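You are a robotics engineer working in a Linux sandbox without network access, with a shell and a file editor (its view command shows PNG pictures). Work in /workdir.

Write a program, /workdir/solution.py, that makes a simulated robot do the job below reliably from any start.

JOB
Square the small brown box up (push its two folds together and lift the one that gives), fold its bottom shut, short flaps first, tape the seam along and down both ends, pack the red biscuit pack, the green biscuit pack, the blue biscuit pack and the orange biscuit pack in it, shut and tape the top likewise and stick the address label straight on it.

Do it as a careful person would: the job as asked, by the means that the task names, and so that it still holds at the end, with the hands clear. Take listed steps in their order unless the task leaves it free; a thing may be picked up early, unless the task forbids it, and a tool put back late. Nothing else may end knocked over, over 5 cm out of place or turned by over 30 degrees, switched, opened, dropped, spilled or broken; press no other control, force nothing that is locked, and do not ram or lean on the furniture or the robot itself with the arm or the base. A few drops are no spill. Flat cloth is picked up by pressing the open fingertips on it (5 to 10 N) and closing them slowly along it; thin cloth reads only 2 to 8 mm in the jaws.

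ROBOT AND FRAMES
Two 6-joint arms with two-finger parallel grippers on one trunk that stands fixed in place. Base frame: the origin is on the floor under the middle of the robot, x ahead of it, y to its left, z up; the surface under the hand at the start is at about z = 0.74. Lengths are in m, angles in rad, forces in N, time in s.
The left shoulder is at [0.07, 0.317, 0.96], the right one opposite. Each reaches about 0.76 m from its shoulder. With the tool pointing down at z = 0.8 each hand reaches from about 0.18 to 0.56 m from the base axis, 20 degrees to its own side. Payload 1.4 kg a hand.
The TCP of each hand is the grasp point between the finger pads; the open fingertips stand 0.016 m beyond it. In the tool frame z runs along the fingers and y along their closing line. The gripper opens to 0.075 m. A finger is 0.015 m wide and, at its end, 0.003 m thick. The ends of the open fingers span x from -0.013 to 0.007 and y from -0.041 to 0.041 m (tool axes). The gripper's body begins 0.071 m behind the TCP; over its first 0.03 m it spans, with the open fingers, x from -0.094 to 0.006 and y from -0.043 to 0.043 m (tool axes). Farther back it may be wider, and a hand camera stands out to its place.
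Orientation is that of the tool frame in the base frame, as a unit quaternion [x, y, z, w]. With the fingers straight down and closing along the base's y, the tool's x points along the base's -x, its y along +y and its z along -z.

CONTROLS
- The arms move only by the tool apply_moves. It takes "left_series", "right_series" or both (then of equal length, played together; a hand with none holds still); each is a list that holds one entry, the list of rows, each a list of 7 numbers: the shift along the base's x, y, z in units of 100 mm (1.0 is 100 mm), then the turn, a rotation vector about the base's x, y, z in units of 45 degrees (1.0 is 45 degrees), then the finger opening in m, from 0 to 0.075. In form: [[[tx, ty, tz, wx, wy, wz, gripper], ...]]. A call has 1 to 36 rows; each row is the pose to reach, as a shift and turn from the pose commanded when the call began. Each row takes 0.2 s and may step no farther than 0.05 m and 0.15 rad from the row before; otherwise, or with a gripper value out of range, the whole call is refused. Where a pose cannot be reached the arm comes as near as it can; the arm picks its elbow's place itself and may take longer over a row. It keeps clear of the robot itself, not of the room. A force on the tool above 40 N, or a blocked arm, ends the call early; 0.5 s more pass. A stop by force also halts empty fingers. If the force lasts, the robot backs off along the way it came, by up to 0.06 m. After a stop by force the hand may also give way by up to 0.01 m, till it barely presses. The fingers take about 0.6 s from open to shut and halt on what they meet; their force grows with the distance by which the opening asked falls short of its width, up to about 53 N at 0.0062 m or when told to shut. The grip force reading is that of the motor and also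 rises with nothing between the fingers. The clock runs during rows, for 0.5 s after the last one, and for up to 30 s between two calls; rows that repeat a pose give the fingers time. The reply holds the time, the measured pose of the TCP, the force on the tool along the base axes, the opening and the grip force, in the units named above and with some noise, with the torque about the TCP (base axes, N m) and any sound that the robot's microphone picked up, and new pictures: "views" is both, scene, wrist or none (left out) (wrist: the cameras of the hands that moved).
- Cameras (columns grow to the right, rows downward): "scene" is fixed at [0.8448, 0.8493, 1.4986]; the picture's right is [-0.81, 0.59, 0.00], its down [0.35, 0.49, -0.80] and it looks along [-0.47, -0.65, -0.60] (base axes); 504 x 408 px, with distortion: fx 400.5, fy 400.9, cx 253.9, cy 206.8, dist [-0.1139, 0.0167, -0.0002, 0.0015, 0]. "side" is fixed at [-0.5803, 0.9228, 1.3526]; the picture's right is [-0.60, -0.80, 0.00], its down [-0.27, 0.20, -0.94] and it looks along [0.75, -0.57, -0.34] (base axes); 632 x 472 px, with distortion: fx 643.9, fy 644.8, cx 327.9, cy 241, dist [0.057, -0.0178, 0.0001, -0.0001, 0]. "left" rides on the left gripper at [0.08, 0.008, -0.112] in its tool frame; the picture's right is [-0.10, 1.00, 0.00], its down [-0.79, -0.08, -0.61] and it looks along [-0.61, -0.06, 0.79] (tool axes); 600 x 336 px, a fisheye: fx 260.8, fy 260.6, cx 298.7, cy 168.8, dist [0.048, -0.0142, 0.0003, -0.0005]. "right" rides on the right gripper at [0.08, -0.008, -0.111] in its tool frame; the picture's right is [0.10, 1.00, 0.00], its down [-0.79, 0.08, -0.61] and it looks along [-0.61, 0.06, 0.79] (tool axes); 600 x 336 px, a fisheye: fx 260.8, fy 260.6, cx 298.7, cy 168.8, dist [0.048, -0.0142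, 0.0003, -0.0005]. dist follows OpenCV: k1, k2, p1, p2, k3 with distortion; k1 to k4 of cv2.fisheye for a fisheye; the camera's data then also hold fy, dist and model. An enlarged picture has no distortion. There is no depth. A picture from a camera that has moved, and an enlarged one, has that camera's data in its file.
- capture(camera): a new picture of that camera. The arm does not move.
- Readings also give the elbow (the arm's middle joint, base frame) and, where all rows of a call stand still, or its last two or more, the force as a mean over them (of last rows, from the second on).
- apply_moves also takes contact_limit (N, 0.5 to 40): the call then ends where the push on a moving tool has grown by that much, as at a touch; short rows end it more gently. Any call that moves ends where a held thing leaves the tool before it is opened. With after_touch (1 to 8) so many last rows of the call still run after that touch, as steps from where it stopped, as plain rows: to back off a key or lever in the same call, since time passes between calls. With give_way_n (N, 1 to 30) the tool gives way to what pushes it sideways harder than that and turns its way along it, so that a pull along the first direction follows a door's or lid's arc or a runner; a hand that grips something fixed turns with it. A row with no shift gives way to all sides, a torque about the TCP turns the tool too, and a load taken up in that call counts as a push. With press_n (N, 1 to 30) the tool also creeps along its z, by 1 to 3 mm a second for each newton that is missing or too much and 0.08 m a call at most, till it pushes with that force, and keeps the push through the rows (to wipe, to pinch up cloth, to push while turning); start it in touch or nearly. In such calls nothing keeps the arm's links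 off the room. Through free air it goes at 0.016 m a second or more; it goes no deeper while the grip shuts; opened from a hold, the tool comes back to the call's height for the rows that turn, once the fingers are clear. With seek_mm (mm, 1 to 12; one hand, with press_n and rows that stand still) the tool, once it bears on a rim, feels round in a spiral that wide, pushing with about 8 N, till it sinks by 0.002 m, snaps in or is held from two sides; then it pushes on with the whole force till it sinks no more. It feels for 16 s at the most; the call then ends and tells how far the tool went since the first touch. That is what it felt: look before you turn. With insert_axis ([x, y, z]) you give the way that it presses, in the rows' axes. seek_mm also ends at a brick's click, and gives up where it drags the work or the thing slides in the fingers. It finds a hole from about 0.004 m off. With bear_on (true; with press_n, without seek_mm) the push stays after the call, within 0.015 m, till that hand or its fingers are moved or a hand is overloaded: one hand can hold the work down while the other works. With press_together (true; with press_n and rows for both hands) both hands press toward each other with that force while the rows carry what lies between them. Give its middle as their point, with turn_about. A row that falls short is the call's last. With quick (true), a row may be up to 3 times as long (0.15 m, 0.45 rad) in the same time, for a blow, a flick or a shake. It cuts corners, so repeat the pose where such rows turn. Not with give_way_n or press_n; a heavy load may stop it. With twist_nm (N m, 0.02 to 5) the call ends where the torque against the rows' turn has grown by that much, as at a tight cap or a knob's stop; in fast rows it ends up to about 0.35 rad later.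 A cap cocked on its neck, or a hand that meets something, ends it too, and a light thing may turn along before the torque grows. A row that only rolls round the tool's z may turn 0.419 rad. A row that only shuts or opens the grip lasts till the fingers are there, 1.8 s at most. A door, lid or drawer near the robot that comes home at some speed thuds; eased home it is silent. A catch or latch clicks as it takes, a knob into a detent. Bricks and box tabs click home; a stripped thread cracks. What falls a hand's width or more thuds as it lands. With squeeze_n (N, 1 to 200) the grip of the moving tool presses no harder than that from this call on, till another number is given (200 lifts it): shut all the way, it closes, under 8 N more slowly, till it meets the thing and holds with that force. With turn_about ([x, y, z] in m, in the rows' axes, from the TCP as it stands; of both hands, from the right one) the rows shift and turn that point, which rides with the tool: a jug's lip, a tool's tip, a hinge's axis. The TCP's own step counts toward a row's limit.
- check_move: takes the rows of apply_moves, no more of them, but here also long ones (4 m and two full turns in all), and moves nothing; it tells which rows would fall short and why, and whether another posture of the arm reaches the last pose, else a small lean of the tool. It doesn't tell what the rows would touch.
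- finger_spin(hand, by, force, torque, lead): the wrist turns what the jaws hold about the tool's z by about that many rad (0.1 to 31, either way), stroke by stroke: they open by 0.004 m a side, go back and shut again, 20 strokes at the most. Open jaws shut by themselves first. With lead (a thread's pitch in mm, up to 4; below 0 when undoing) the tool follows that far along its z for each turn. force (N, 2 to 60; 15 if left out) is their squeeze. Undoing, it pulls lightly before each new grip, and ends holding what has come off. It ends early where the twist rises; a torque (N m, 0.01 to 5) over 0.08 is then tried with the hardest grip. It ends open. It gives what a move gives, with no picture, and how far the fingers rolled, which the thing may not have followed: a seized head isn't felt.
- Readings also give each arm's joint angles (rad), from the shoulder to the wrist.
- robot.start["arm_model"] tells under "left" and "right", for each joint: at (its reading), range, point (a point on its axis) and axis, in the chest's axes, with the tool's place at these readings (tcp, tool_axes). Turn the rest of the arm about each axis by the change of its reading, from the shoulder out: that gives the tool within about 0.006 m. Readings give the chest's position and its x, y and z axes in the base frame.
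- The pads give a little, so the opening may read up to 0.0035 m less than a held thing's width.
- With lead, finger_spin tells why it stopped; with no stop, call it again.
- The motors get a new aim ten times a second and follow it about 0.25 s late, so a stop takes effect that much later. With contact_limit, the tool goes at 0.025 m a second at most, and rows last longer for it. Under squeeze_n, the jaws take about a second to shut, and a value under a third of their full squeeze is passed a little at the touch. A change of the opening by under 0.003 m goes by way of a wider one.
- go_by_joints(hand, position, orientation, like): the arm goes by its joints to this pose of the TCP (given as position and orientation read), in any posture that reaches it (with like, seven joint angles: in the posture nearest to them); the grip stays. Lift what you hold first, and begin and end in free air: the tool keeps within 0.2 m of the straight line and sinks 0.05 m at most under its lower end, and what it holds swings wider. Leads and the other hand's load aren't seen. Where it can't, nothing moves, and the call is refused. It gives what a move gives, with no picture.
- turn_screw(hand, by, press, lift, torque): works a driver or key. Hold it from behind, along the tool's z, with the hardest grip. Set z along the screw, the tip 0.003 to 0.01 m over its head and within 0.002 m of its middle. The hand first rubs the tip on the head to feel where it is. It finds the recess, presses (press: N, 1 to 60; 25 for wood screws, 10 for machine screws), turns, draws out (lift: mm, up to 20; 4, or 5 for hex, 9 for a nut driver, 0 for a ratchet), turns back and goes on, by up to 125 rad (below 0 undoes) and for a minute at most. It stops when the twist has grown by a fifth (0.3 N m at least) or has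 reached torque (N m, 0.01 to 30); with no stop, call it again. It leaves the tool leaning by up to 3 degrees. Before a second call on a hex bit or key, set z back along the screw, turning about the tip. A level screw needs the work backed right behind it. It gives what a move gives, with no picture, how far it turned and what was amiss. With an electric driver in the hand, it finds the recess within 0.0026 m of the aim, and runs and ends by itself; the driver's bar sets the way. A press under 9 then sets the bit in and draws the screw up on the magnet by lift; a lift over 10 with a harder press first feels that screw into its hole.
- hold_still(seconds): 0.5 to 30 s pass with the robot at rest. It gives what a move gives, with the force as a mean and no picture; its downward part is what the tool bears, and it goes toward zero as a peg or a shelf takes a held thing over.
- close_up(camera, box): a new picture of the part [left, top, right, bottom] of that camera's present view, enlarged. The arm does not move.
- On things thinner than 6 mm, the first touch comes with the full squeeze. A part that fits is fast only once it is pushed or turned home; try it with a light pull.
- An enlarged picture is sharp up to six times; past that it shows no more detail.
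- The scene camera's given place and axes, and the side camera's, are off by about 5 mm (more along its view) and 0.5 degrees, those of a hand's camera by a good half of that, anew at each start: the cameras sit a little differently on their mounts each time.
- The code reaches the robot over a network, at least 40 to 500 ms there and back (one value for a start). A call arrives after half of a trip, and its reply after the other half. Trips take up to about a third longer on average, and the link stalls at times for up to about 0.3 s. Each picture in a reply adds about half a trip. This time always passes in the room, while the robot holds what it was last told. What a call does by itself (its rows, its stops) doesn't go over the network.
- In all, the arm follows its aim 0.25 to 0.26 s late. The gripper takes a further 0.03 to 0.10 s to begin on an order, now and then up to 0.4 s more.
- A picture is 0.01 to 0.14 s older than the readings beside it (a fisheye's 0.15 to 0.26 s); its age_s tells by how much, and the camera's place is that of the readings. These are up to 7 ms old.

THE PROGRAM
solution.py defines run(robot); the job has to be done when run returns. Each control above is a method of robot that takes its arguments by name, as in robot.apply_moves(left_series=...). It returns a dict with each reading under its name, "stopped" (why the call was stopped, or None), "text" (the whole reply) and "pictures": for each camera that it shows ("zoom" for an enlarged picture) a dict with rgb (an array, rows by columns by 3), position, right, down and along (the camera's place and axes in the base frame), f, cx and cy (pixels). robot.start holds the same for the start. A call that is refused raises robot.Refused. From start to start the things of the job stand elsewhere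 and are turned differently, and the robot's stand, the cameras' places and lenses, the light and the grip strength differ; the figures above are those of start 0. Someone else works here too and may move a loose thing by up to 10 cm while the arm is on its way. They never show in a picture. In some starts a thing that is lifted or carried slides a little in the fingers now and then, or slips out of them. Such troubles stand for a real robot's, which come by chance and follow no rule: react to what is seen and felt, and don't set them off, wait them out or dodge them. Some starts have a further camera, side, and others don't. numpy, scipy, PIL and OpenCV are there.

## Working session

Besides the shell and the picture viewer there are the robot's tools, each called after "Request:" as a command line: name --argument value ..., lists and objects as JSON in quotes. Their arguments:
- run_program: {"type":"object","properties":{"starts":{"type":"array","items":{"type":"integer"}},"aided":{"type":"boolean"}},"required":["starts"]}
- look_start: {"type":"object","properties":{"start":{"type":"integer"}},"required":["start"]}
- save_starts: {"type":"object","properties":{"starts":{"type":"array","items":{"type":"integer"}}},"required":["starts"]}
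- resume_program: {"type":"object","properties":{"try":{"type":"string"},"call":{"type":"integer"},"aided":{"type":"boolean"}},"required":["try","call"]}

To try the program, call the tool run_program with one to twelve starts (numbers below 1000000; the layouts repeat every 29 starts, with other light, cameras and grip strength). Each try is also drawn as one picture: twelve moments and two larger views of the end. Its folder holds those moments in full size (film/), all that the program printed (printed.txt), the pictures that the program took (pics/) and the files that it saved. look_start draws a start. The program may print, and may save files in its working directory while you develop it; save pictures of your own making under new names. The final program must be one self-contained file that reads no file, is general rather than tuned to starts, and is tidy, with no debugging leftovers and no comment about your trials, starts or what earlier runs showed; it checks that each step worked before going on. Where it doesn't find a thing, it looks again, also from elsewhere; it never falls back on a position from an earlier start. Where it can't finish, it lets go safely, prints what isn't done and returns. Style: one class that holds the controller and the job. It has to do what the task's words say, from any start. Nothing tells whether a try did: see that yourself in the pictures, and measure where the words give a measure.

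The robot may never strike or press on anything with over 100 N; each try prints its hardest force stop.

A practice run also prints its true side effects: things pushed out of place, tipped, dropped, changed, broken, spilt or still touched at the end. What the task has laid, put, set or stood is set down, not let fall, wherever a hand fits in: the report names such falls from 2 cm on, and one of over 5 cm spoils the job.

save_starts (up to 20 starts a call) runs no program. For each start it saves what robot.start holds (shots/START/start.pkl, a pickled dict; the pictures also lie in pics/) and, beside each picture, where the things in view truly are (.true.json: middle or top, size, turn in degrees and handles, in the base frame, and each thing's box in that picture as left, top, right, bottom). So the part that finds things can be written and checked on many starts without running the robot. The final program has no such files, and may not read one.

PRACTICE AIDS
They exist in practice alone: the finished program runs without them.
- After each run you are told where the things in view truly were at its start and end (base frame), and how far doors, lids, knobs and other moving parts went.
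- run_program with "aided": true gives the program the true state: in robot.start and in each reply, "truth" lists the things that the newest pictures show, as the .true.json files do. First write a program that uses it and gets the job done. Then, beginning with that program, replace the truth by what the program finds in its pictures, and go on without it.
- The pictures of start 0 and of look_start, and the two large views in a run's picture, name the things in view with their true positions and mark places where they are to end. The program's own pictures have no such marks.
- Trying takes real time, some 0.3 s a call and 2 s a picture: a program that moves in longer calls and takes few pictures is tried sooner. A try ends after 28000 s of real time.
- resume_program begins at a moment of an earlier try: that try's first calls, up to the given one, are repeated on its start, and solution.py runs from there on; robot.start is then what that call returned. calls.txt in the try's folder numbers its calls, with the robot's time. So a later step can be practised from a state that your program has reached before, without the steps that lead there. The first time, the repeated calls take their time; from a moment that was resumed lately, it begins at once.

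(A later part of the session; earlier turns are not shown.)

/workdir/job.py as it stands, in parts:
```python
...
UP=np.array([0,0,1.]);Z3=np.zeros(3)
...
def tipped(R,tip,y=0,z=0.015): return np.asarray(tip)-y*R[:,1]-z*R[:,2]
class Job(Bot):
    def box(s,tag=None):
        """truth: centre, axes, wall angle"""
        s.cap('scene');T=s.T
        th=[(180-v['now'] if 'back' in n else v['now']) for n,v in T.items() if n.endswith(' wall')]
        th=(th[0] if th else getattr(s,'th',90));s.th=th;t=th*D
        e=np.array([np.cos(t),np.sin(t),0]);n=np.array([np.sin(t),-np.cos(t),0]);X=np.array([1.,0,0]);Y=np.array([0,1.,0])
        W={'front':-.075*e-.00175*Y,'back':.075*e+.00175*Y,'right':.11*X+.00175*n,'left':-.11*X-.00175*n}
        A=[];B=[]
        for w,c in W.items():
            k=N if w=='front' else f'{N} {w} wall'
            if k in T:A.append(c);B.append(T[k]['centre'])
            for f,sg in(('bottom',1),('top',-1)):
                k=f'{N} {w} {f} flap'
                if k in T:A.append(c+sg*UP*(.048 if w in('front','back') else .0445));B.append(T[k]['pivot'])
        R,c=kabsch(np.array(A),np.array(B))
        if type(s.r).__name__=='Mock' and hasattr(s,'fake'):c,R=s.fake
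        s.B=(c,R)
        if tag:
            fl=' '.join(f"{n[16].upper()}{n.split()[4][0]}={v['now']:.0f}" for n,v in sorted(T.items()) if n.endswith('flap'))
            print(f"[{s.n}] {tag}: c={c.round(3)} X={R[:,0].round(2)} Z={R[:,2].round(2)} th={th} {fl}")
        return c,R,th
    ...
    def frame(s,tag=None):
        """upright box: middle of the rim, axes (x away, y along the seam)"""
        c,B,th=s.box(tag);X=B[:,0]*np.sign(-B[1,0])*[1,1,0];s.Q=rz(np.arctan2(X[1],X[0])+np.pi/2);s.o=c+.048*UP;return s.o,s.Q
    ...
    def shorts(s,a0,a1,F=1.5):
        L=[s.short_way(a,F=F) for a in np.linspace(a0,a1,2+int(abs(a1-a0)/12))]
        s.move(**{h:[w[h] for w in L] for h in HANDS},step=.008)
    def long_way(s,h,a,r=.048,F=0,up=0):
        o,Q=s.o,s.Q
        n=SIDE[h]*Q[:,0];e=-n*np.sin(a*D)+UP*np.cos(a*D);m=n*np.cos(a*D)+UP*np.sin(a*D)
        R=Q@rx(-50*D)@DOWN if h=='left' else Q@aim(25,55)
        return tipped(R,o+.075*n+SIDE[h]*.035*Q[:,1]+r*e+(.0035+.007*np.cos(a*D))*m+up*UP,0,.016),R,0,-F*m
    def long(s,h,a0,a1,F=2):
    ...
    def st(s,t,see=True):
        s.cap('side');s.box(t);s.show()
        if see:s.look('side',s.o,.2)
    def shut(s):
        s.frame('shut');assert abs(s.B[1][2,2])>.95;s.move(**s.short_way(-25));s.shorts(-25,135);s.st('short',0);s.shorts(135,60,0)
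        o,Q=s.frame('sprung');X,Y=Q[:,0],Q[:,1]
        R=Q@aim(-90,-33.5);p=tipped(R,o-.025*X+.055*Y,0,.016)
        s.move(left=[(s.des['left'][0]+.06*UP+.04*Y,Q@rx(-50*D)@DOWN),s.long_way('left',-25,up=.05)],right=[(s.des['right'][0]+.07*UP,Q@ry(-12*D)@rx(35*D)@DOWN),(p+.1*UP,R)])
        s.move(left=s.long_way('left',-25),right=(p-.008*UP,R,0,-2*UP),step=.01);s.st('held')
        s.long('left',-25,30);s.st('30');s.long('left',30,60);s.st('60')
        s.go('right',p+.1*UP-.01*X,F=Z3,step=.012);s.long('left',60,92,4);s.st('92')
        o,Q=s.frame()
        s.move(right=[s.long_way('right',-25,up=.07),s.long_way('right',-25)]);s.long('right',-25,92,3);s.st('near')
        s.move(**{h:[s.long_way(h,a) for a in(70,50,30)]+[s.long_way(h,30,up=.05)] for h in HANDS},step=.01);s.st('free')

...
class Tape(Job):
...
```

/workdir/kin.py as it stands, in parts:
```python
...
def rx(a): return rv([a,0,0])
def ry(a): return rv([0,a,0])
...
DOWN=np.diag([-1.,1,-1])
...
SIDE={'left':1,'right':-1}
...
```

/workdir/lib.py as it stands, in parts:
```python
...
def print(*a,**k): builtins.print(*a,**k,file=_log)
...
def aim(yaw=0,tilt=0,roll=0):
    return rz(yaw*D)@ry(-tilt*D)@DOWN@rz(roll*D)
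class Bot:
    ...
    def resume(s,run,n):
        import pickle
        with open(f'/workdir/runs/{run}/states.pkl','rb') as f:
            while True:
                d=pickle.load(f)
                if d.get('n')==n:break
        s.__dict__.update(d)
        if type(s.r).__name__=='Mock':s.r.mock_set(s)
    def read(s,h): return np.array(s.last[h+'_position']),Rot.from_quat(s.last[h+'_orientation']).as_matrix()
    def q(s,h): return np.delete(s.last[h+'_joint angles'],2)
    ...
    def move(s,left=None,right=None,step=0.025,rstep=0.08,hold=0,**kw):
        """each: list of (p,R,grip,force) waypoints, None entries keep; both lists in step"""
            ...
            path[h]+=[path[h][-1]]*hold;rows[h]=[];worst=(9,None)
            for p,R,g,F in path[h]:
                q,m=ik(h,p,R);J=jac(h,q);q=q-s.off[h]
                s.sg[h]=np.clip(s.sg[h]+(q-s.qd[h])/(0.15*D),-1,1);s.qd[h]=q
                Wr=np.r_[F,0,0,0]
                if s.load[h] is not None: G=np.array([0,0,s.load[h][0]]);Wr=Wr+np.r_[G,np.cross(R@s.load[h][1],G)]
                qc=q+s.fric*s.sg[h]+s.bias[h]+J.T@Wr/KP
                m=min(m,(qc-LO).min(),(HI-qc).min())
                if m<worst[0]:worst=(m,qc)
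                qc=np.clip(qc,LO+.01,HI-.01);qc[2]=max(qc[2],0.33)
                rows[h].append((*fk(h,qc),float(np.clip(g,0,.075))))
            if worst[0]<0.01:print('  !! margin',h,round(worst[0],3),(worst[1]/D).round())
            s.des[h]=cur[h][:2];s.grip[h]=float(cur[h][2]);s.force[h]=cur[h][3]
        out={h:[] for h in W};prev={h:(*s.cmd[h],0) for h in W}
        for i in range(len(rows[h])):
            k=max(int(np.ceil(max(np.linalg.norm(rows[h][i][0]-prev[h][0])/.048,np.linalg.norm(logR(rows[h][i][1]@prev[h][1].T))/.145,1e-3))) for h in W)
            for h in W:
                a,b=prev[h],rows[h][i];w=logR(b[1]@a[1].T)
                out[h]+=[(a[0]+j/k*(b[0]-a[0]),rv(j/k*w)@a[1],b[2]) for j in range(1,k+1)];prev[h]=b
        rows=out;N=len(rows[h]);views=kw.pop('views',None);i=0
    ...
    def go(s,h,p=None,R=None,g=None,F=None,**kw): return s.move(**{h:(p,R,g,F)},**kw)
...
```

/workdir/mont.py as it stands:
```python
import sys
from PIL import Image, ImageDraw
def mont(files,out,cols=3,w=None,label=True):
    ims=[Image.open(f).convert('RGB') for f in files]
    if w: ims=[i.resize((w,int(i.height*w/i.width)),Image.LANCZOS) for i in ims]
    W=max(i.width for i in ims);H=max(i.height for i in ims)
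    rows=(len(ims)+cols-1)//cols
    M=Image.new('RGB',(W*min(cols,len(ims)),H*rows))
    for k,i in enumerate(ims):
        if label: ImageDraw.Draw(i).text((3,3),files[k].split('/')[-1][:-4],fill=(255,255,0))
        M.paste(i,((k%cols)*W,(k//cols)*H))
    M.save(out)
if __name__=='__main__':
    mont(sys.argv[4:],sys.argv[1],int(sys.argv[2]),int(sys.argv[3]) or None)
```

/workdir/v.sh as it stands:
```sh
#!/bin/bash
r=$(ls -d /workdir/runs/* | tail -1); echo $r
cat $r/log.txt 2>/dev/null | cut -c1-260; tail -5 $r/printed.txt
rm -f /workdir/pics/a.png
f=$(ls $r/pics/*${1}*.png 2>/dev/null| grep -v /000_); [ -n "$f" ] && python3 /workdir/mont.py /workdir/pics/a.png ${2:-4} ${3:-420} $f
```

```bash
cd /workdir && ./v.sh zoom 3 450
```

```text
/workdir/runs/033_start3
[40] tip: c=[0.351 0.098 0.818] X=[ 0.02 -1.    0.  ] Z=[-1.   -0.02 -0.  ] th=84.1 Bb=0 Bt=0 Lb=0 Lt=1 Rb=0 Rt=0
[44] held: c=[0.359 0.095 0.818] X=[ 0.02 -1.   -0.  ] Z=[-1.   -0.02  0.  ] th=81.9 Bb=0 Bt=0 Fb=0 Lb=0 Lt=1 Rb=0 Rt=0
[44]  L p=[0.307 0.227 0.82 ] dp=[-1  4 -2] dr=[ 1.2 -0.   1.4] F=[1.4, 9.0, -5.1] w=0.0 
[44]  R p=[ 0.323 -0.034  0.823] dp=[ 9 -5  0] dr=[-0.1 -0.5 -2.4] F=[-2.1, -8.9, 4.1] w=0.0 
[46] lift (0.25, 0.5): c=[0.39  0.097 0.875] X=[-0.01 -1.    0.02] Z=[-0.84  0.02  0.54] th=87.4 Bb=0 Fb=0 Lb=0 Lt=1 Rb=0 Rt=0
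[48] lift (0.75, 1): c=[0.409 0.098 0.894] X=[ 0.01 -1.    0.02] Z=[-0.38  0.01  0.93] th=87.6 Bb=0 Fb=0 Lb=0 Lt=1 Rb=0 Rt=0
[50] turned: c=[0.395 0.019 0.888] X=[ 0.48 -0.87  0.06] Z=[-0.02  0.06  1.  ] th=79.0 Bb=0 Fb=0 Lb=0 Lt=1 Rb=0 Rt=0
[50]  L p=[0.333 0.137 0.935] dp=[-4  3 -3] dr=[ 0.5  1.3 -0.3] F=[3.2, 7.1, 0.6] w=0.0 
[50]  R p=[ 0.441 -0.1    0.937] dp=[ 3 -5 -1] dr=[-1.2 -1.5 -0.3] F=[-7.8, -2.8, -1.7] w=0.0 
[52] down: c=[0.395 0.017 0.864] X=[ 0.5  -0.87  0.  ] Z=[0. 0. 1.] th=73.6 Bb=0 Fb=0 Lb=0 Lt=1 Rb=0 Rt=0
[54] free: c=[0.394 0.018 0.864] X=[ 0.5  -0.87  0.  ] Z=[-0. -0.  1.] th=73.6 Bb=0 Fb=0 Lb=0 Lt=1 Rb=0 Rt=0
[55] shut: c=[0.394 0.018 0.864] X=[ 0.5  -0.87  0.  ] Z=[-0. -0.  1.] th=73.6 Bb=0 Fb=0 Lb=0 Lt=1 Rb=0 Rt=0
  !! margin right -0.32 [ 13.  65.  25. 105.  46. -27.]
  !! margin right -0.32 [ 13.  65.  25. 106.  45. -27.]
[59] short: c=[ 0.373 -0.001  0.864] X=[-0.15 -0.99 -0.  ] Z=[ 0. -0.  1.] th=135.0 Bb=-6 Fb=-1 Lb=10 Lt=-1 Rb=3 Rt=0
[59]  L p=[0.332 0.087 0.917] dp=[-3 16 22] dr=[1.4 1.3 3.8] F=[-6.9, 11.4, 12.4] w=0.0 
[59]  R p=[ 0.429 -0.087  0.923] dp=[ 20 -26  27] dr=[-1.1 -4.3 -2.7] F=[9.6, -5.2, 14.2] w=0.0 
[61] sprung: c=[0.372 0.    0.884] X=[-0.11 -0.99 -0.06] Z=[-0.14 -0.04  0.99] th=135.0 Bb=-1 Fb=-1 Lb=2 Lt=-1 Rb=1 Rt=0
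  !! margin left -0.115 [17. 62. 14. 89. 39. 18.]
  !! margin right -0.491 [ 41.  10.  92.  49.  70. 146.]
  !! margin left -0.094 [17. 62. 14. 89. 39. 18.]
  !! margin right -0.491 [ 41.  17. 112.  27.  71. 146.]
[65] held: c=[0.454 0.045 0.884] X=[-0.98 -0.01  0.22] Z=[0.22 0.06 0.97] th=104.1 Bb=-1 Fb=-1 Ft=2 Lb=1 Rb=-0 Rt=0
[65]  L p=[0.481 0.036 0.974] dp=[ 0  0 -7] dr=[0.7 1.6 0.8] F=[11.9, -1.4, 1.0] w=0.0 
[65]  R p=[0.318 0.045 0.923] dp=[-34  -4 -14] dr=[ -2.5 -11.9  24.2] F=[-0.1, -0.1, 2.1] w=0.0 
[70] 30: c=[0.475 0.061 0.864] X=[-0.99 -0.14  0.  ] Z=[0. 0. 1.] th=96.5 Bb=-1 Fb=-1 Ft=2 Lb=1 Rb=1 Rt=0
[70]  L p=[0.429 0.043 0.98 ] dp=[-7  2 -8] dr=[1.1 2.7 0.1] F=[11.1, -0.1, 1.3] w=0.0 
[70]  R p=[0.321 0.046 0.923] dp=[-31  -4 -15] dr=[ -2.4 -12.4  24. ] F=[-0.7, 0.0, 2.4] w=0.0 
[74] 60: c=[0.473 0.061 0.864] X=[-0.99 -0.14  0.  ] Z=[0. 0. 1.] th=94.4 Bb=-1 Bt=0 Fb=-1 Lb=1 Rb=1 Rt=0
[74]  L p=[0.411 0.044 0.96 ] dp=[ -3   1 -12] dr=[1.9 2.2 0.2] F=[9.9, -0.4, 1.6] w=0.0 
[74]  R p=[0.32  0.045 0.922] dp=[-32  -4 -15] dr=[ -2.4 -12.3  24. ] F=[-0.3, 0.1, 2.6] w=0.0 
  !! margin right -0.511 [ 43.   8.  92.  51.  72. 147.]
[79] 92: c=[0.467 0.07  0.869] X=[-0.99 -0.14  0.  ] Z=[-0.01  0.07  1.  ] th=90.9 Bb=-1 Bt=0 Fb=-2 Ft=2 Lb=1 Rb=1 Rt=0
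[79]  L p=[0.403 0.049 0.92 ] dp=[ -1   5 -24] dr=[3.7 1.1 0.5] F=[5.6, 0.1, 1.2] w=0.0 
[79]  R p=[0.322 0.047 1.041] dp=[-20  -4  -4] dr=[ -2.6 -15.5  23.9] F=[0.7, -0.2, -4.0] w=0.0 
  !! margin right -1.997 [ 66.  69.  13. 133. 140. 141.]
  TEXT ['right hand out of reach, approached as far as the arm can: row 8 (row 8: the arm would meet the other arm; short by 0.018 m and 0.035 rad)']
  !! margin right -1.767 [ 65.  74.  13. 130. 141. 141.]
  TEXT ['right hand out of reach, approached as far as the arm can: row 1 (row 1: the arm would meet the other arm; short by 0.013 m and 0.035 rad)']
[85] near: c=[0.467 0.07  0.869] X=[-0.99 -0.14  0.  ] Z=[-0.01  0.07  1.  ] th=90.9 Bb=-1 Bt=0 Fb=-2 Ft=2 Lb=1 Rb=1 Rt=0
[85]  L p=[0.404 0.049 0.919] dp=[  0   5 -24] dr=[3.7 0.7 0.5] F=[4.3, -1.0, 2.0] w=0.0 
[85]  R p=[0.38  0.122 1.008] dp=[0 0 0] dr=[0. 0. 0.] F=[-2.9, -4.6, -2.7] w=0.0 
  !! margin left -2.2 [ 27.  70.  14. 137.  60. -63.]
  !! margin right -1.598 [ 63.  67.  13. 131. 139. 138.]
  TEXT ['left hand out of reach, approached as far as the arm can: row 1 (row 1: the arm would meet the other arm; short by 0.007 m and 0.07 rad)', 'right hand out of reach, approached as far as the arm can: row 1 (row 1: the arm would meet the other arm; shor
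[89] free: c=[0.468 0.067 0.867] X=[-0.99 -0.14 -0.  ] Z=[-0.01  0.05  1.  ] th=90.8 Bb=-1 Bt=0 Fb=-2 Ft=2 Lb=1 Rb=1 Rt=0
[89]  L p=[0.408 0.051 0.924] dp=[0 0 0] dr=[0. 0. 0.] F=[-8.0, 1.5, -0.4] w=0.0 
[89]  R p=[0.385 0.126 1.01 ] dp=[0 0 0] dr=[0. 0. 0.] F=[-3.6, -5.6, -2.7] w=0.0 
```

```bash
cd /workdir
python3 - <<'E'
s=open('job.py').read()
s=s.replace("""s.st('short',0);s.shorts(135,60,0)
""","""s.st('short',0);s.shorts(135,60,0);s.longs()
    def longs(s):
""")
s=s.replace("R=Q@aim(-90,-33.5);p=tipped(R,o-.025*X+.055*Y,0,.016)","R=Q@aim(-68,-33.5);p=tipped(R,o-.045*X+.053*Y,0,.016)")
open('job.py','w').write(s)
E
cat > solution.py <<'E'
import sys,os
sys.path.insert(0,'/workdir')
from job import *
def run(robot):
    s=Tape(robot,3);s.resume('029_start3',100)
    s.longs()
E
python3 mock.py 3; tail -8 runs/029_start3/log.txt | cut -c1-200
```

```text
  !! margin left -0.427 [10. 67. 14. 89. 39. 12.] | before: [105] held: c=[0.433 0.039 0.852] X=[-0.
  !! margin left -0.409 [10. 68. 14. 88. 39. 12.] | before: [105] held: c=[0.433 0.039 0.852] X=[-0.
  !! margin left -0.249 [11. 72. 14. 86. 38. 12.] | before: [110] 30: c=[0.433 0.039 0.852] X=[-0.08
  !! margin right 0.006 [ 39.  38.  56.  71.  62. 118.] | before: [119] 92: c=[0.433 0.039 0.852] X=[-0.08
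  !! margin left -0.11 [10. 64. 14. 93. 38. 10.] | before: [129] free: c=[0.433 0.039 0.852] X=[-0.
mock ok, time 31
[86] to 120: c=[0.426 0.035 0.864] X=[ 0.04 -1.    0.  ] Z=[-0. -0.  1.] th=87.8 Bb=0 Fb=0 Lb=106 Lt=1 Rb=108 Rt=0
[88]  L p=[0.401 0.103 0.913] dp=[ 3 -2  7] dr=[-1.1 -0.5  0.7] F=[-6.7, 2.3, 1.7] w=0.0 
[88]  R p=[ 0.403 -0.039  0.913] dp=[ 0 -2  7] dr=[ 0.4 -0.  -0.6] F=[-7.4, -4.7, 1.2] w=0.0 
[90] back: c=[0.425 0.034 0.864] X=[ 0.04 -1.   -0.  ] Z=[-0. -0.  1.] th=87.7 Bb=0 Fb=0 Lb=56 Lt=1 Rb=57 Rt=0
[93] to 145: c=[0.426 0.034 0.864] X=[ 0.04 -1.   -0.  ] Z=[-0. -0.  1.] th=87.7 Bb=0 Fb=0 Lb=127 Lt=1 Rb=127 Rt=0
[95]  L p=[0.397 0.11  0.897] dp=[ 0 -3  7] dr=[-1.  -0.1  0.6] F=[-2.4, 1.2, 3.6] w=0.0 
[95]  R p=[ 0.401 -0.046  0.901] dp=[-3  1 11] dr=[ 0.9  0.2 -0.9] F=[-7.1, -4.6, 1.7] w=0.0 
[98] back: c=[0.426 0.034 0.864] X=[ 0.04 -1.   -0.  ] Z=[-0. -0.  1.] th=87.7 Bb=0 Fb=0 Lb=68 Lt=1 Rb=72 Rt=0
```

```bash
cd /workdir && python3 - <<'E'
s=open('job.py').read()
s=s.replace("""        R=Q@rx(-50*D)@DOWN if h=='left' else Q@aim(25,55)
        return tipped(R,o+.075*n+SIDE[h]*.035*Q[:,1]+r*e+(.0035+.007*np.cos(a*D))*m+up*UP,0,.016),R,0,-F*m""",
"""        p=np.interp(a,[0,30,70],[25,20,0])*(h=='left')
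        R=Q@ry(-p*D)@rx(-50*D)@DOWN if h=='left' else Q@aim(25,55)
        return tipped(R,o+.075*n+SIDE[h]*.035*Q[:,1]+r*e+(.0035+.007*np.cos(a*D)+.025*np.sin(np.clip(p-a,0,p)*D))*m+up*UP,0,.016),R,0,-F*m""")
s=s.replace("(s.des['left'][0]+.06*UP+.04*Y,Q@rx(-50*D)@DOWN)","(s.des['left'][0]+.06*UP+.04*Y,Q@ry(-15*D)@rx(-50*D)@DOWN)")
s=s.replace("aim(-68,-33.5)","aim(-65,-33.5)")
open('job.py','w').write(s)
E
python3 mock.py 3
```

```text
mock ok, time 31
```

Request:
resume_program --try "029_start3" --call 100 --aided true

```text
start 3: the program ran to its end; ended at 156 s after 30 calls; force stops 0; side effects: order carton is still touched; order carton back bottom is still touched; order carton front bottom is still touched; picture: runs/034_start3/film.png
truly, at the start (base frame, m): small brown box middle [0.419, 0.136, 0.742], turned -91.0 degrees; red biscuit pack middle [0.389, 0.399, 0.767], turned 106.0 degrees; small brown box inside top [0.376, 0.136, 0.818], turned -91.0 degrees; green biscuit pack middle [0.478, 0.433, 0.767], turned 109.0 degrees; blue biscuit pack middle [0.338, 0.533, 0.767], turned 112.0 degrees; orange biscuit pack middle [0.427, 0.567, 0.767], turned 115.0 degrees; address label middle [0.5, -0.435, 0.823], turned -90.0 degrees; small brown box back bottom flap middle [0.331, -0.014, 0.751], turned to 0.0 degrees (shut 90.0, open 0.0); small brown box front bottom flap middle [0.332, 0.136, 0.742], turned to 0.1 degrees (shut 90.0, open 0.0); small brown box left bottom flap middle [0.336, 0.171, 0.748], turned to 0.0 degrees (shut 90.0, open 0.0); small brown box back wall middle [0.417, -0.014, 0.751], turned to 178.0 degrees (shut 90.0, open 0.0); small brown box left wall middle [0.419, 0.171, 0.748], turned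 to 2.0 degrees (shut 90.0, open 0.0); small brown box back top flap middle [0.504, -0.015, 0.751], turned to 0.0 degrees (shut 90.0, open 0.0); small brown box front top flap middle [0.505, 0.135, 0.742], turned to 0.1 degrees (shut 90.0, open 0.0); small brown box left top flap middle [0.501, 0.17, 0.748], turned to 0.0 degrees (shut 90.0, open 0.0); pack board middle [0.408, 0.483, 0.744], turned 21.0 degrees
truly, at the end (base frame, m): small brown box middle [0.317, -0.014, 0.939], turned -50.0 degrees; red biscuit pack middle [0.389, 0.399, 0.767], turned 106.0 degrees; small brown box inside top [0.368, 0.039, 0.986], turned -50.0 degrees; green biscuit pack middle [0.478, 0.433, 0.767], turned 109.0 degrees; blue biscuit pack middle [0.338, 0.533, 0.767], turned 112.0 degrees; orange biscuit pack middle [0.427, 0.567, 0.767], turned 115.0 degrees; address label middle [0.5, -0.435, 0.823], turned -90.0 degrees; small brown box back bottom flap middle [0.422, 0.088, 1.037], turned to 0.2 degrees (shut 90.0, open 0.0); small brown box front bottom flap middle [0.303, -0.008, 1.024], turned to 0.9 degrees (shut 90.0, open 0.0); small brown box back wall middle [0.437, 0.081, 0.952], turned to 92.5 degrees (shut 90.0, open 0.0); small brown box right bottom flap middle [0.417, -0.019, 1.015], turned to 68.5 degrees (shut 90.0, open 0.0); small brown box left bottom flap middle [0.318, 0.094, 0.99], turned to 68.2 degrees (shut 90.0, open 0.0); small brown box front top flap middle [0.331, -0.021, 0.854], turned to 0.0 degrees (shut 90.0, open 0.0); small brown box right wall middle [0.448, -0.051, 0.963], turned to 87.5 degrees (shut 90.0, open 0.0); small brown box back top flap middle [0.45, 0.074, 0.867], turned to 1.4 degrees (shut 90.0, open 0.0); small brown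 box left wall middle [0.306, 0.118, 0.927], turned to 87.5 degrees (shut 90.0, open 0.0)
truly, parts that move: small brown box back bottom flap turns from 90 (shut) to 0 (open) degrees: 0 at the start, -0.7 to 10.6 on the way, 0.2 at the end; small brown box front bottom flap turns from 90 (shut) to 0 (open) degrees: 0.1 at the start, -0.7 to 0.9 on the way, 0.9 at the end; small brown box left bottom flap turns from 90 (shut) to 0 (open) degrees: 0 at the start, 0 to 105.6 on the way, 68.2 at the end; small brown box back wall turns from 90 (shut) to 0 (open) degrees: 178 at the start, 92.3 to 178 on the way, 92.5 at the end; small brown box left wall turns from 90 (shut) to 0 (open) degrees: 2 at the start, 2 to 87.7 on the way, 87.5 at the end; small brown box back top flap turns from 90 (shut) to 0 (open) degrees: 0 at the start, -1 to 8.2 on the way, 1.4 at the end; small brown box front top flap turns from 90 (shut) to 0 (open) degrees: 0.1 at the start, -6.7 to 4.1 on the way, 0 at the end; small brown box left top flap turns from 90 (shut) to 0 (open) degrees: 0 at the start, 0 to 1.3 on the way, 1.3 at the end
```

```bash
cd /workdir && rm runs/034_start3/pics/0[0-9][0-9]_zoom.png runs/034_start3/pics/10*_zoom.png 2>/dev/null; ls runs/034_start3/pics | grep zoom; ./v.sh zoom 3 450
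```

```text
123_zoom.json
123_zoom.png
131_zoom.json
131_zoom.png
135_zoom.json
135_zoom.png
139_zoom.json
139_zoom.png
144_zoom.json
144_zoom.png
151_zoom.json
151_zoom.png
155_zoom.json
155_zoom.png
/workdir/runs/034_start3
[101] sprung: c=[0.426 0.034 0.864] X=[ 0.04 -1.   -0.  ] Z=[-0. -0.  1.] th=87.7 Bb=0 Fb=0 Lb=68 Lt=1 Rb=71 Rt=0
  !! margin right -0.025 [ 37.  50.  36.  88.  59. 105.]
[105] held: c=[0.426 0.034 0.864] X=[ 0.04 -1.   -0.  ] Z=[ 0. -0.  1.] th=87.6 Bb=0 Fb=0 Ft=1 Lb=105 Lt=1 Rb=95
[105]  L p=[0.535 0.085 0.956] dp=[1 0 0] dr=[0.1 0.3 0.7] F=[0.3, 0.9, 3.6] w=0.0 
[105]  R p=[0.379 0.078 0.916] dp=[-4  0 -1] dr=[-0.2  1.1 -0.4] F=[0.8, 0.2, 5.6] w=0.0 
[110] 30: c=[0.41  0.037 0.865] X=[ 0.12 -0.99 -0.  ] Z=[-0.01 -0.    1.  ] th=87.4 Bb=11 Fb=0 Ft=3 Lb=106 Lt=1 Rb=97
[110]  L p=[0.481 0.088 0.963] dp=[ 1  4 -5] dr=[0.5 1.3 1.2] F=[11.3, 2.4, -0.3] w=0.0 
[110]  R p=[0.376 0.08  0.917] dp=[-7  2 -1] dr=[ 0.3  1.9 -0.1] F=[-0.4, 0.9, 4.9] w=0.0 
[114] 60: c=[0.402 0.035 0.864] X=[ 0.14 -0.99 -0.  ] Z=[ 0. -0.  1.] th=87.4 Bb=6 Fb=0 Ft=4 Lb=106 Lt=1 Rb=96
[114]  L p=[0.474 0.087 0.955] dp=[14  4  3] dr=[ 0.8 -3.2  1.5] F=[-6.2, 0.6, 0.7] w=0.0 
[114]  R p=[0.375 0.079 0.916] dp=[-8  2 -1] dr=[ 0.1  2.1 -0.1] F=[1.5, 0.3, 5.3] w=0.0 
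[119] 92: c=[0.374 0.03  0.864] X=[ 0.19 -0.98 -0.  ] Z=[-0. -0.  1.] th=87.3 Bb=-0 Bt=-1 Fb=0 Lb=68 Lt=1 Rb=74
[119]  L p=[0.451 0.089 0.909] dp=[ -1   6 -15] dr=[1.9 1.7 1.2] F=[0.5, 0.9, 2.1] w=0.0 
[119]  R p=[0.37  0.076 1.029] dp=[-3 -1  4] dr=[ 0.2  1.1 -0.4] F=[-10.1, -7.7, -4.4] w=0.0 
[125] near: c=[0.408 0.047 0.863] X=[ 0.4  -0.92 -0.  ] Z=[0. 0. 1.] th=87.0 Bb=-1 Bt=8 Fb=-1 Ft=-7 Lb=68 Rb=68
[125]  L p=[0.478 0.098 0.901] dp=[ 27  15 -23] dr=[ 3.4 -5.2  3.2] F=[1.4, 2.9, -0.1] w=0.0 
[125]  R p=[ 0.331 -0.019  0.92 ] dp=[-13  -2  -3] dr=[-1.2  1.6  2. ] F=[-8.9, -6.0, 14.3] w=0.0 
[129] free: c=[0.377 0.033 0.945] X=[ 0.64 -0.75  0.16] Z=[-0.16  0.07  0.98] th=87.5 Bb=0 Bt=1 Fb=1 Ft=0 Lb=68 Rb=68
[129]  L p=[0.434 0.096 1.017] dp=[14 10  0] dr=[ 2.  -3.2  2.1] F=[2.0, 2.4, -3.0] w=0.0 
[129]  R p=[ 0.305 -0.037  1.001] dp=[ -7 -12 -16] dr=[-3.3  2.8 -0.4] F=[-0.6, -2.6, -6.0] w=0.0 
```

View /workdir/pics/a.png

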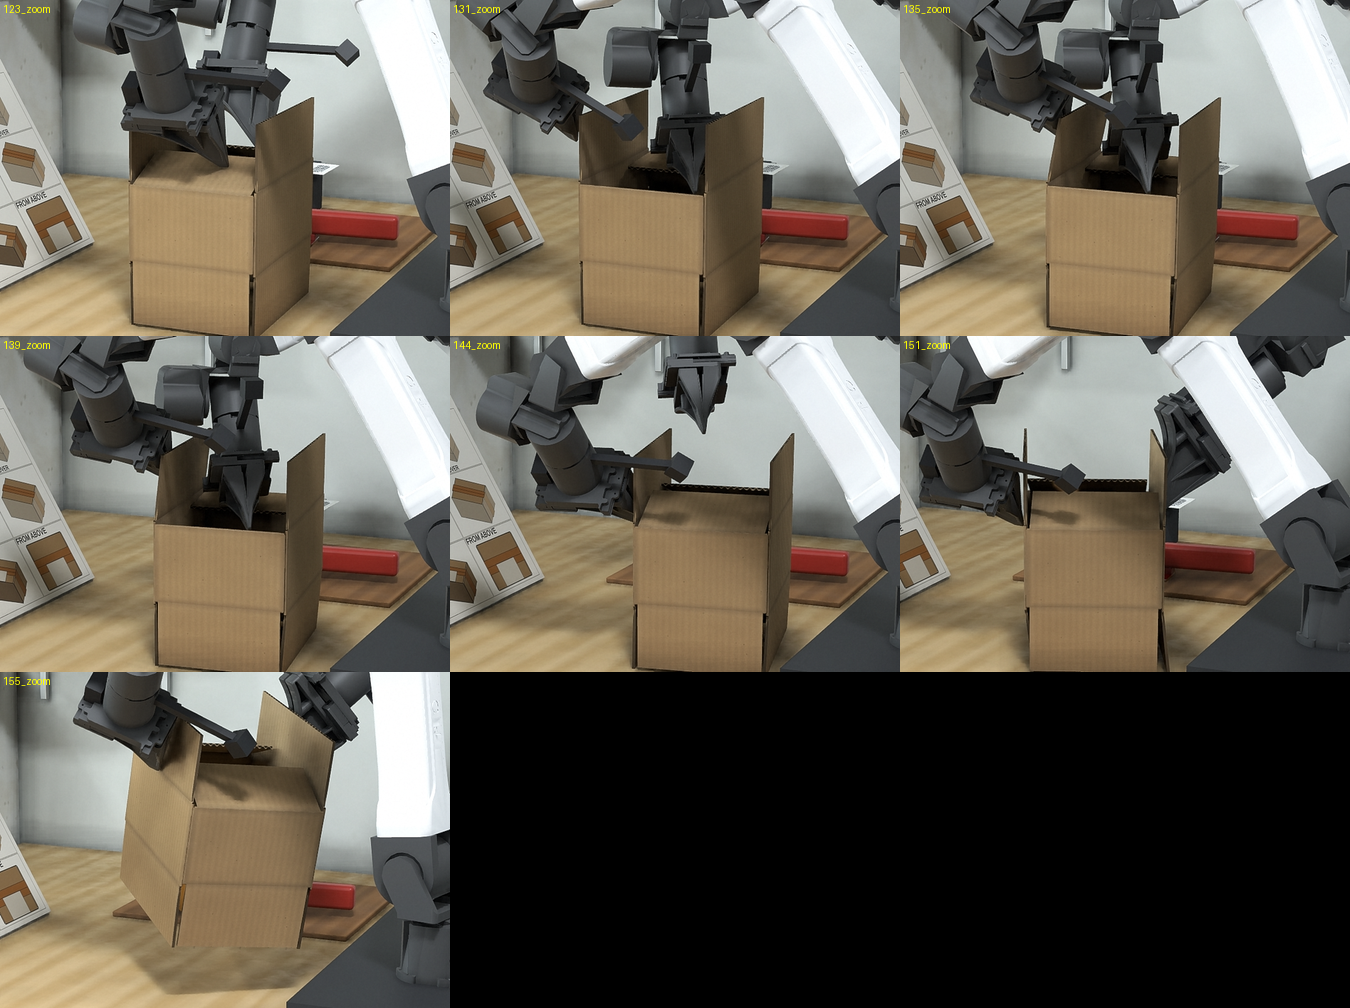

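```bash
cd /workdir
python3 - <<'E'
s=open('job.py').read()
a=s.index("    def longs(s):");b=s.index("ROLLER=")
s=s[:a]+'''    def far(s,a,g,F=Z3,r=.05,y=.08,t=55,out=0,up=0):
        o,Q=s.o,s.Q;T=Q@ry(-a*D);R=T@aim(-90,t)
        return tipped(R,o+Q@[.075,y,up]+T@[.00175+out,0,r],0,.008),R,g,F
    def longs(s):
        o,Q=s.frame('sprung');X,Y=Q[:,0],Q[:,1]
        R=Q@aim(-65,-33.5);p=tipped(R,o-.045*X+.053*Y,0,.016)
        s.move(left=[(s.des['left'][0]+.09*UP+.05*Y,Q@aim(-30,45)),s.far(0,.045,r=.10,y=.13)],right=[(s.des['right'][0]+.07*UP,Q@ry(-12*D)@rx(35*D)@DOWN),(p+.1*UP,R)])
        s.move(left=s.far(0,.045),right=(p-.004*UP,R,0,-2*UP),step=.01)
        s.go('left',g=0,hold=4,squeeze_n=15);s.st('pinched')
        s.move(left=[s.far(a,0,-3*UP) for a in(0,15,30,42)],step=.008,rstep=.06);s.st('42')
        s.move(right=[(p+.1*UP-.02*X-.03*Y,R,0,Z3),s.long_way('right',-25,up=.08),s.long_way('right',-20)],step=.015)
        s.move(left=[s.far(a,0,-3*UP) for a in(55,68)],step=.008,rstep=.06);s.st('68')
        s.move(left=[s.far(a,0) for a in(55,40)]+[s.far(38,.03)]*3+[s.far(38,.03,r=.09,y=.13)],step=.01);s.st('released')
        o,Q=s.frame();X,Y=Q[:,0],Q[:,1];R=Q@aim(-90,30)
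        def top(a,g,F,r=.055,up=0):
            T=Q@ry(-a*D);return tipped(R,o+Q@[.075,.04,up]+T@[.0035+.004*np.cos(a*D),0,r],0,.016),R,g,F
        s.move(left=[top(25,0,Z3,up=.04),top(25,0,Z3)],right=s.long_way('right',-5,r=.06),step=.012)
        s.move(left=[top(a,0,-F*UP) for a,F in((45,1),(60,2),(75,3),(90,5),(90,8))],step=.008);s.st('far flat')
        s.move(right=[s.long_way('right',a,r=.055,F=3) for a in(0,15,30,45,60,75,92)],step=.008);s.st('near flat')
        s.go('left',tipped(R,o+.04*Y+.0035*UP,0,.016),g=.05,step=.004);s.st('both')
        s.go('right',s.des['right'][0]+.08*UP-.03*X-.08*Y,F=Z3);s.st('free')

'''+s[b:]
open('job.py','w').write(s)
s=open('v.sh').read()
s=s.replace("| grep -v /000_)","| tail -${4:-12})")
open('v.sh','w').write(s)
E
python3 mock.py 3
```

```text
  !! margin left -0.348 [  2.  61.  14. 107.  31. -93.] | before: [106] pinched: c=[0.433 0.039 0.852] X=[
  !! margin left -0.224 [  3.  54.  28.  97.  31. -90.] | before: [106] pinched: c=[0.433 0.039 0.852] X=[
  !! margin left -0.204 [ 22.  57.  14.  99.  60. -68.] | before: [127] far flat: c=[0.433 0.039 0.852] X=
mock ok, time 42
```

```bash
cd /workdir && cat > /tmp/a.py <<'E'
import sys,os;sys.path.insert(0,'/workdir');os.chdir('/tmp')
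from job import *
import builtins
s=Job.__new__(Job)
for x,yaw in((.426,2),(.39,0),(.37,0),(.39,10)):
  s.o=np.array([x,.034,.912]);s.Q=rz(yaw*D)
  for t in(55,65,75,85):
    out=[]
    for a,k in((0,dict(r=.10,y=.13)),(0,dict(r=.05,y=.15)),(0,{}),(30,{}),(68,{})):
        p,R,_,_=s.far(a,0,t=t,**k);q,m=ik('left',p,R);out.append(f'{m:5.2f} J5={q[3]/D:4.0f} J6={q[4]/D:4.0f} r={q[5]/D:4.0f}')
    builtins.print(x,yaw,t,' | '.join(out))
E
python3 /tmp/a.py
```

```text
0.426 2 55  0.10 J5=  82 J6=  35 r= -83 |  0.24 J5=  74 J6=  35 r= -87 |  0.49 J5=  60 J6=  36 r= -72 |  0.72 J5=  11 J6=  43 r= -73 |  0.41 J5= -57 J6=  51 r= -82
0.426 2 65  0.14 J5=  80 J6=  25 r= -87 |  0.22 J5=  76 J6=  25 r= -93 |  0.42 J5=  53 J6=  26 r= -72 |  0.50 J5=   6 J6=  31 r= -74 |  0.46 J5= -59 J6=  36 r= -82
0.426 2 75  0.10 J5=  82 J6=  15 r= -94 |  0.09 J5=  83 J6=  15 r=-104 |  0.24 J5=  43 J6=  16 r= -70 |  0.30 J5=  -1 J6=  19 r= -73 |  0.36 J5= -61 J6=  22 r= -82
0.426 2 85 -0.31 J5= 106 J6=   6 r=-119 | -0.48 J5= 116 J6=   7 r=-138 |  0.07 J5=  15 J6=   6 r= -53 |  0.11 J5= -20 J6=   8 r= -62 |  0.14 J5= -65 J6=  10 r= -79
0.39 0 55  0.14 J5=  80 J6=  35 r= -85 |  0.26 J5=  73 J6=  35 r= -90 |  0.53 J5=  58 J6=  36 r= -74 |  0.70 J5=  12 J6=  42 r= -74 |  0.29 J5= -58 J6=  50 r= -82
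0.39 0 65  0.13 J5=  80 J6=  25 r= -91 |  0.21 J5=  76 J6=  25 r= -98 |  0.42 J5=  52 J6=  26 r= -75 |  0.49 J5=   7 J6=  30 r= -76 |  0.35 J5= -60 J6=  35 r= -83
0.39 0 75  0.04 J5=  86 J6=  15 r=-101 |  0.03 J5=  86 J6=  16 r=-111 |  0.24 J5=  45 J6=  16 r= -75 |  0.28 J5=   1 J6=  18 r= -76 |  0.33 J5= -62 J6=  21 r= -84
0.39 0 85 -0.47 J5= 115 J6=   7 r=-134 | -0.53 J5= 118 J6=   9 r=-147 |  0.06 J5=  28 J6=   5 r= -66 |  0.08 J5= -12 J6=   7 r= -70 |  0.10 J5= -65 J6=   8 r= -82
0.37 0 55  0.18 J5=  77 J6=  35 r= -85 |  0.30 J5=  71 J6=  35 r= -90 |  0.58 J5=  55 J6=  36 r= -73 |  0.71 J5=  11 J6=  43 r= -73 |  0.22 J5= -59 J6=  52 r= -82
0.37 0 65  0.18 J5=  78 J6=  25 r= -91 |  0.24 J5=  74 J6=  25 r= -98 |  0.42 J5=  49 J6=  26 r= -74 |  0.49 J5=   6 J6=  30 r= -75 |  0.27 J5= -62 J6=  36 r= -83
0.37 0 75  0.07 J5=  84 J6=  15 r=-102 |  0.06 J5=  84 J6=  16 r=-112 |  0.24 J5=  42 J6=  16 r= -74 |  0.28 J5=  -0 J6=  18 r= -75 |  0.33 J5= -64 J6=  21 r= -83
0.37 0 85 -0.43 J5= 113 J6=   7 r=-135 | -0.52 J5= 116 J6=   9 r=-148 |  0.06 J5=  24 J6=   6 r= -64 |  0.08 J5= -14 J6=   7 r= -69 |  0.11 J5= -68 J6=   8 r= -81
0.39 10 55  0.46 J5=  62 J6=  37 r= -71 |  0.58 J5=  55 J6=  36 r= -76 |  0.65 J5=  41 J6=  39 r= -59 |  0.76 J5=   2 J6=  52 r= -62 |  0.19 J5= -63 J6=  67 r= -77
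0.39 10 65  0.42 J5=  55 J6=  26 r= -72 |  0.41 J5=  52 J6=  25 r= -79 |  0.48 J5=  29 J6=  29 r= -56 |  0.64 J5=  -8 J6=  39 r= -62 |  0.21 J5= -69 J6=  50 r= -78
0.39 10 75  0.24 J5=  47 J6=  16 r= -71 |  0.23 J5=  49 J6=  15 r= -82 |  0.31 J5=  11 J6=  20 r= -48 |  0.43 J5= -22 J6=  27 r= -58 |  0.24 J5= -74 J6=  34 r= -77
0.39 10 85  0.07 J5=  25 J6=   6 r= -58 |  0.05 J5=  53 J6=   5 r= -91 |  0.18 J5= -29 J6=  12 r= -24 |  0.25 J5= -47 J6=  16 r= -45 |  0.10 J5= -82 J6=  20 r= -73
```

```bash
cd /workdir && python3 - <<'E'
s=open('job.py').read()
s=s.replace("if type(s.r).__name__=='Mock' and hasattr(s,'fake'):c,R=s.fake","if type(s.r).__name__=='Mock':c,R=getattr(s,'fake',getattr(s,'B',(c,R)))")
s=s.replace("(s.des['left'][0]+.09*UP+.05*Y,Q@aim(-30,45)),s.far(0,.045,r=.10,y=.13)]","(s.des['left'][0]+.08*UP+.07*Y,Q@ry(-20*D)@rx(-50*D)@DOWN),s.far(15,.045,r=.09,y=.16),s.far(0,.045,r=.07,y=.15)]")
s=s.replace("(p+.1*UP,R)])\n        s.move(left=s.far(0,.045)","(p+.09*UP-.02*X,Q@ry(-10*D)@Q.T@R),(p+.06*UP,R)])\n        s.move(left=s.far(0,.045)")
s=s.replace("return tipped(R,o+Q@[.075,.04,up]+T@[.0035+.004*np.cos(a*D),0,r],0,.016),R,g,F","R=Q@ry(-np.interp(a,[25,80],[12,0])*D)@aim(-90,40);return tipped(R,o+Q@[.075,.04,up]+T@[.0035+.004*np.cos(a*D),0,r],0,.016),R,g,F")
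s=s.replace("X,Y=Q[:,0],Q[:,1];R=Q@aim(-90,30)","X,Y=Q[:,0],Q[:,1];R=Q@aim(-90,40)")
open('job.py','w').write(s)
s=open('lib.py').read()
s=s.replace("if m<worst[0]:worst=(m,qc)","if m<worst[0]:worst=(m,qc,len(rows[h]),p)").replace("(worst[1]/D).round())","(worst[1]/D).round(),f'row {worst[2]}/{len(rows[h])}',worst[3].round(2))")
open('lib.py','w').write(s)
E
python3 mock.py 3
```

```text
mock ok, time 41
```

Request:
resume_program --try "029_start3" --call 100 --aided true

```text
start 3: the program ran to its end; ended at 169 s after 40 calls; force stops 0; side effects: order carton back bottom is still touched; order carton front bottom is still touched; picture: runs/035_start3/film.png
truly, at the start (base frame, m): small brown box middle [0.419, 0.136, 0.742], turned -91.0 degrees; red biscuit pack middle [0.389, 0.399, 0.767], turned 106.0 degrees; small brown box inside top [0.376, 0.136, 0.818], turned -91.0 degrees; green biscuit pack middle [0.478, 0.433, 0.767], turned 109.0 degrees; blue biscuit pack middle [0.338, 0.533, 0.767], turned 112.0 degrees; orange biscuit pack middle [0.427, 0.567, 0.767], turned 115.0 degrees; address label middle [0.5, -0.435, 0.823], turned -90.0 degrees; small brown box back bottom flap middle [0.331, -0.014, 0.751], turned to 0.0 degrees (shut 90.0, open 0.0); small brown box front bottom flap middle [0.332, 0.136, 0.742], turned to 0.1 degrees (shut 90.0, open 0.0); small brown box left bottom flap middle [0.336, 0.171, 0.748], turned to 0.0 degrees (shut 90.0, open 0.0); small brown box back wall middle [0.417, -0.014, 0.751], turned to 178.0 degrees (shut 90.0, open 0.0); small brown box left wall middle [0.419, 0.171, 0.748], turned to 2.0 degrees (shut 90.0, open 0.0); small brown box back top flap middle [0.504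, -0.015, 0.751], turned to 0.0 degrees (shut 90.0, open 0.0); small brown box front top flap middle [0.505, 0.135, 0.742], turned to 0.1 degrees (shut 90.0, open 0.0); small brown box left top flap middle [0.501, 0.17, 0.748], turned to 0.0 degrees (shut 90.0, open 0.0); pack board middle [0.408, 0.483, 0.744], turned 21.0 degrees
truly, at the end (base frame, m): small brown box middle [0.367, -0.072, 0.864], turned -32.0 degrees; red biscuit pack middle [0.389, 0.399, 0.767], turned 106.0 degrees; green biscuit pack middle [0.478, 0.433, 0.767], turned 109.0 degrees; blue biscuit pack middle [0.338, 0.533, 0.767], turned 112.0 degrees; orange biscuit pack middle [0.427, 0.567, 0.767], turned 115.0 degrees; address label middle [0.5, -0.435, 0.823], turned -90.0 degrees; small brown box front bottom flap middle [0.367, -0.072, 0.95], turned to 0.2 degrees (shut 90.0, open 0.0); small brown box back bottom flap middle [0.441, 0.037, 0.944], turned to 34.6 degrees (shut 90.0, open 0.0); small brown box back wall middle [0.453, 0.055, 0.864], turned to 92.6 degrees (shut 90.0, open 0.0); small brown box left bottom flap middle [0.346, 0.029, 0.914], turned to 81.7 degrees (shut 90.0, open 0.0); small brown box right bottom flap middle [0.473, -0.046, 0.909], turned to 88.4 degrees (shut 90.0, open 0.0); small brown box left wall middle [0.315, 0.05, 0.864], turned to 87.4 degrees (shut 90.0, open 0.0); small brown box back top flap middle [0.453, 0.056, 0.778], turned to -1.7 degrees (shut 90.0, open 0.0); small brown box right wall middle [0.505, -0.067, 0.864], turned to 87.4 degrees (shut 90.0, open 0.0); small brown box left top flap middle [0.315, 0.05, 0.782], turned to 1.2 degrees (shut 90.0, open 0.0); small brown box front top flap middle [0.367, -0.071, 0.778],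 turned to 1.5 degrees (shut 90.0, open 0.0)
truly, parts that move: small brown box back bottom flap turns from 90 (shut) to 0 (open) degrees: 0 at the start, -0.9 to 60.2 on the way, 34.6 at the end; small brown box front bottom flap turns from 90 (shut) to 0 (open) degrees: 0.1 at the start, -19 to 0.2 on the way, 0.2 at the end; small brown box left bottom flap turns from 90 (shut) to 0 (open) degrees: 0 at the start, 0 to 99.1 on the way, 81.7 at the end; small brown box back wall turns from 90 (shut) to 0 (open) degrees: 178 at the start, 92.2 to 178 on the way, 92.6 at the end; small brown box left wall turns from 90 (shut) to 0 (open) degrees: 2 at the start, 2 to 87.8 on the way, 87.4 at the end; small brown box back top flap turns from 90 (shut) to 0 (open) degrees: 0 at the start, -3.1 to 15.3 on the way, -1.7 at the end; small brown box front top flap turns from 90 (shut) to 0 (open) degrees: 0.1 at the start, -8.8 to 3.3 on the way, 1.5 at the end; small brown box left top flap turns from 90 (shut) to 0 (open) degrees: 0 at the start, 0 to 1.3 on the way, 1.2 at the end
```

```bash
cd /workdir && ./v.sh zoom 4 400 8
```

```text
/workdir/runs/035_start3
[101] sprung: c=[0.426 0.034 0.864] X=[ 0.04 -1.   -0.  ] Z=[-0. -0.  1.] th=87.7 Bb=0 Fb=0 Lb=68 Lt=1 Rb=71 Rt=0
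[106] pinched: c=[0.427 0.035 0.864] X=[ 0.03 -1.   -0.  ] Z=[ 0. -0.  1.] th=87.6 Bb=-1 Fb=0 Ft=1 Lb=98 Lt=1 Rb=89
[106]  L p=[0.499 0.125 0.963] dp=[ 0  1 -4] dr=[0.3 0.4 0.5] F=[4.8, 1.4, -1.1] w=0.003 
[106]  R p=[0.381 0.079 0.924] dp=[-2  1  2] dr=[ 0.8 -0.2  1. ] F=[-1.1, 1.4, 4.5] w=0.0 
[111] 42: c=[0.424 0.037 0.864] X=[ 0.06 -1.   -0.  ] Z=[-0. -0.  1.] th=87.8 Bb=39 Fb=0 Ft=3 Lb=99 Lt=1 Rb=90
[111]  L p=[0.464 0.127 0.952] dp=[ 1  5 -1] dr=[0.2 0.8 1.8] F=[8.0, 0.0, 2.5] w=0.0034 
[111]  R p=[0.38  0.079 0.923] dp=[-3  2  2] dr=[1.  0.  1.2] F=[-0.8, -0.3, 4.5] w=0.0 
[117] 68: c=[0.429 0.038 0.869] X=[ 0.08 -1.   -0.  ] Z=[-0.07 -0.01  1.  ] th=87.4 Bb=60 Fb=-19 Ft=-9 Lb=86 Lt=1 Rb=89
[117]  L p=[0.452 0.126 0.941] dp=[4 4 7] dr=[-2.8  1.9  1.8] F=[1.0, 3.8, 16.1] w=0.0038 
[117]  R p=[ 0.312 -0.012  0.955] dp=[-3 -2 -8] dr=[-1.   0.9  1.1] F=[-1.5, 0.1, 2.3] w=0.0 
[121] released: c=[0.426 0.029 0.864] X=[ 0.09 -1.   -0.  ] Z=[-0. -0.  1.] th=87.4 Bb=29 Fb=-6 Ft=0 Lb=80 Lt=1 Rb=88
[121]  L p=[0.44  0.17  0.989] dp=[ 1 -2  1] dr=[-0.  -0.3 -0.1] F=[-0.3, -3.0, -4.5] w=0.0302 
[121]  R p=[ 0.312 -0.012  0.953] dp=[-3 -2 -9] dr=[-1.1  1.   1.2] F=[-2.0, -0.2, 2.0] w=0.0 
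[127] far flat: c=[0.411 0.025 0.864] X=[ 0.15 -0.99 -0.  ] Z=[-0. -0.  1.] th=87.4 Bb=31 Bt=-3 Fb=-1 Lb=80 Lt=1 Rb=88
[127]  L p=[0.473 0.08  0.939] dp=[32 -1 11] dr=[-1.  -8.   1.3] F=[4.1, 0.3, 12.8] w=0.0 
[127]  R p=[ 0.321 -0.021  0.978] dp=[-6 -1 -2] dr=[-0.9  0.9  1.4] F=[-1.2, 1.7, -4.0] w=0.0 
[131] near flat: c=[0.459 0.032 0.862] X=[ 0.33 -0.94  0.  ] Z=[0.01 0.01 1.  ] th=87.4 Bb=35 Bt=15 Fb=-3 Ft=-7 Lb=82 Rb=88
[131]  L p=[0.506 0.097 0.936] dp=[65 16  9] dr=[  2.4 -14.6   4.7] F=[6.3, 2.1, 7.0] w=0.0 
[131]  R p=[ 0.375 -0.017  0.919] dp=[-23  -3  -4] dr=[-2.4  3.4  2.9] F=[-12.5, -6.5, 15.6] w=0.0 
[135] both: c=[0.457 0.042 0.864] X=[ 0.44 -0.9  -0.  ] Z=[0. 0. 1.] th=87.4 Bb=48 Bt=3 Fb=-3 Ft=-0 Lb=85 Rb=89
[135]  L p=[0.511 0.111 0.948] dp=[90 32 21] dr=[  4.9 -20.4   6.5] F=[18.9, 4.0, 4.5] w=0.0488 
[135]  R p=[ 0.377 -0.016  0.92 ] dp=[-21  -2  -3] dr=[-1.9  3.   2.9] F=[-12.3, -6.2, 15.5] w=0.0 
[139] free: c=[ 0.41  -0.009  0.864] X=[ 0.85 -0.52 -0.  ] Z=[ 0. -0.  1.] th=87.4 Bb=35 Bt=-2 Fb=0 Lb=82 Lt=1 Rb=88
[139]  L p=[0.443 0.091 0.933] dp=[22 12  5] dr=[ 2.  -5.5  2.9] F=[3.7, 2.9, 6.0] w=0.0502 
[139]  R p=[ 0.372 -0.101  0.994] dp=[-4 -5 -8] dr=[-1.8  1.2 -0.4] F=[-1.9, -1.3, -5.7] w=0.0 
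```

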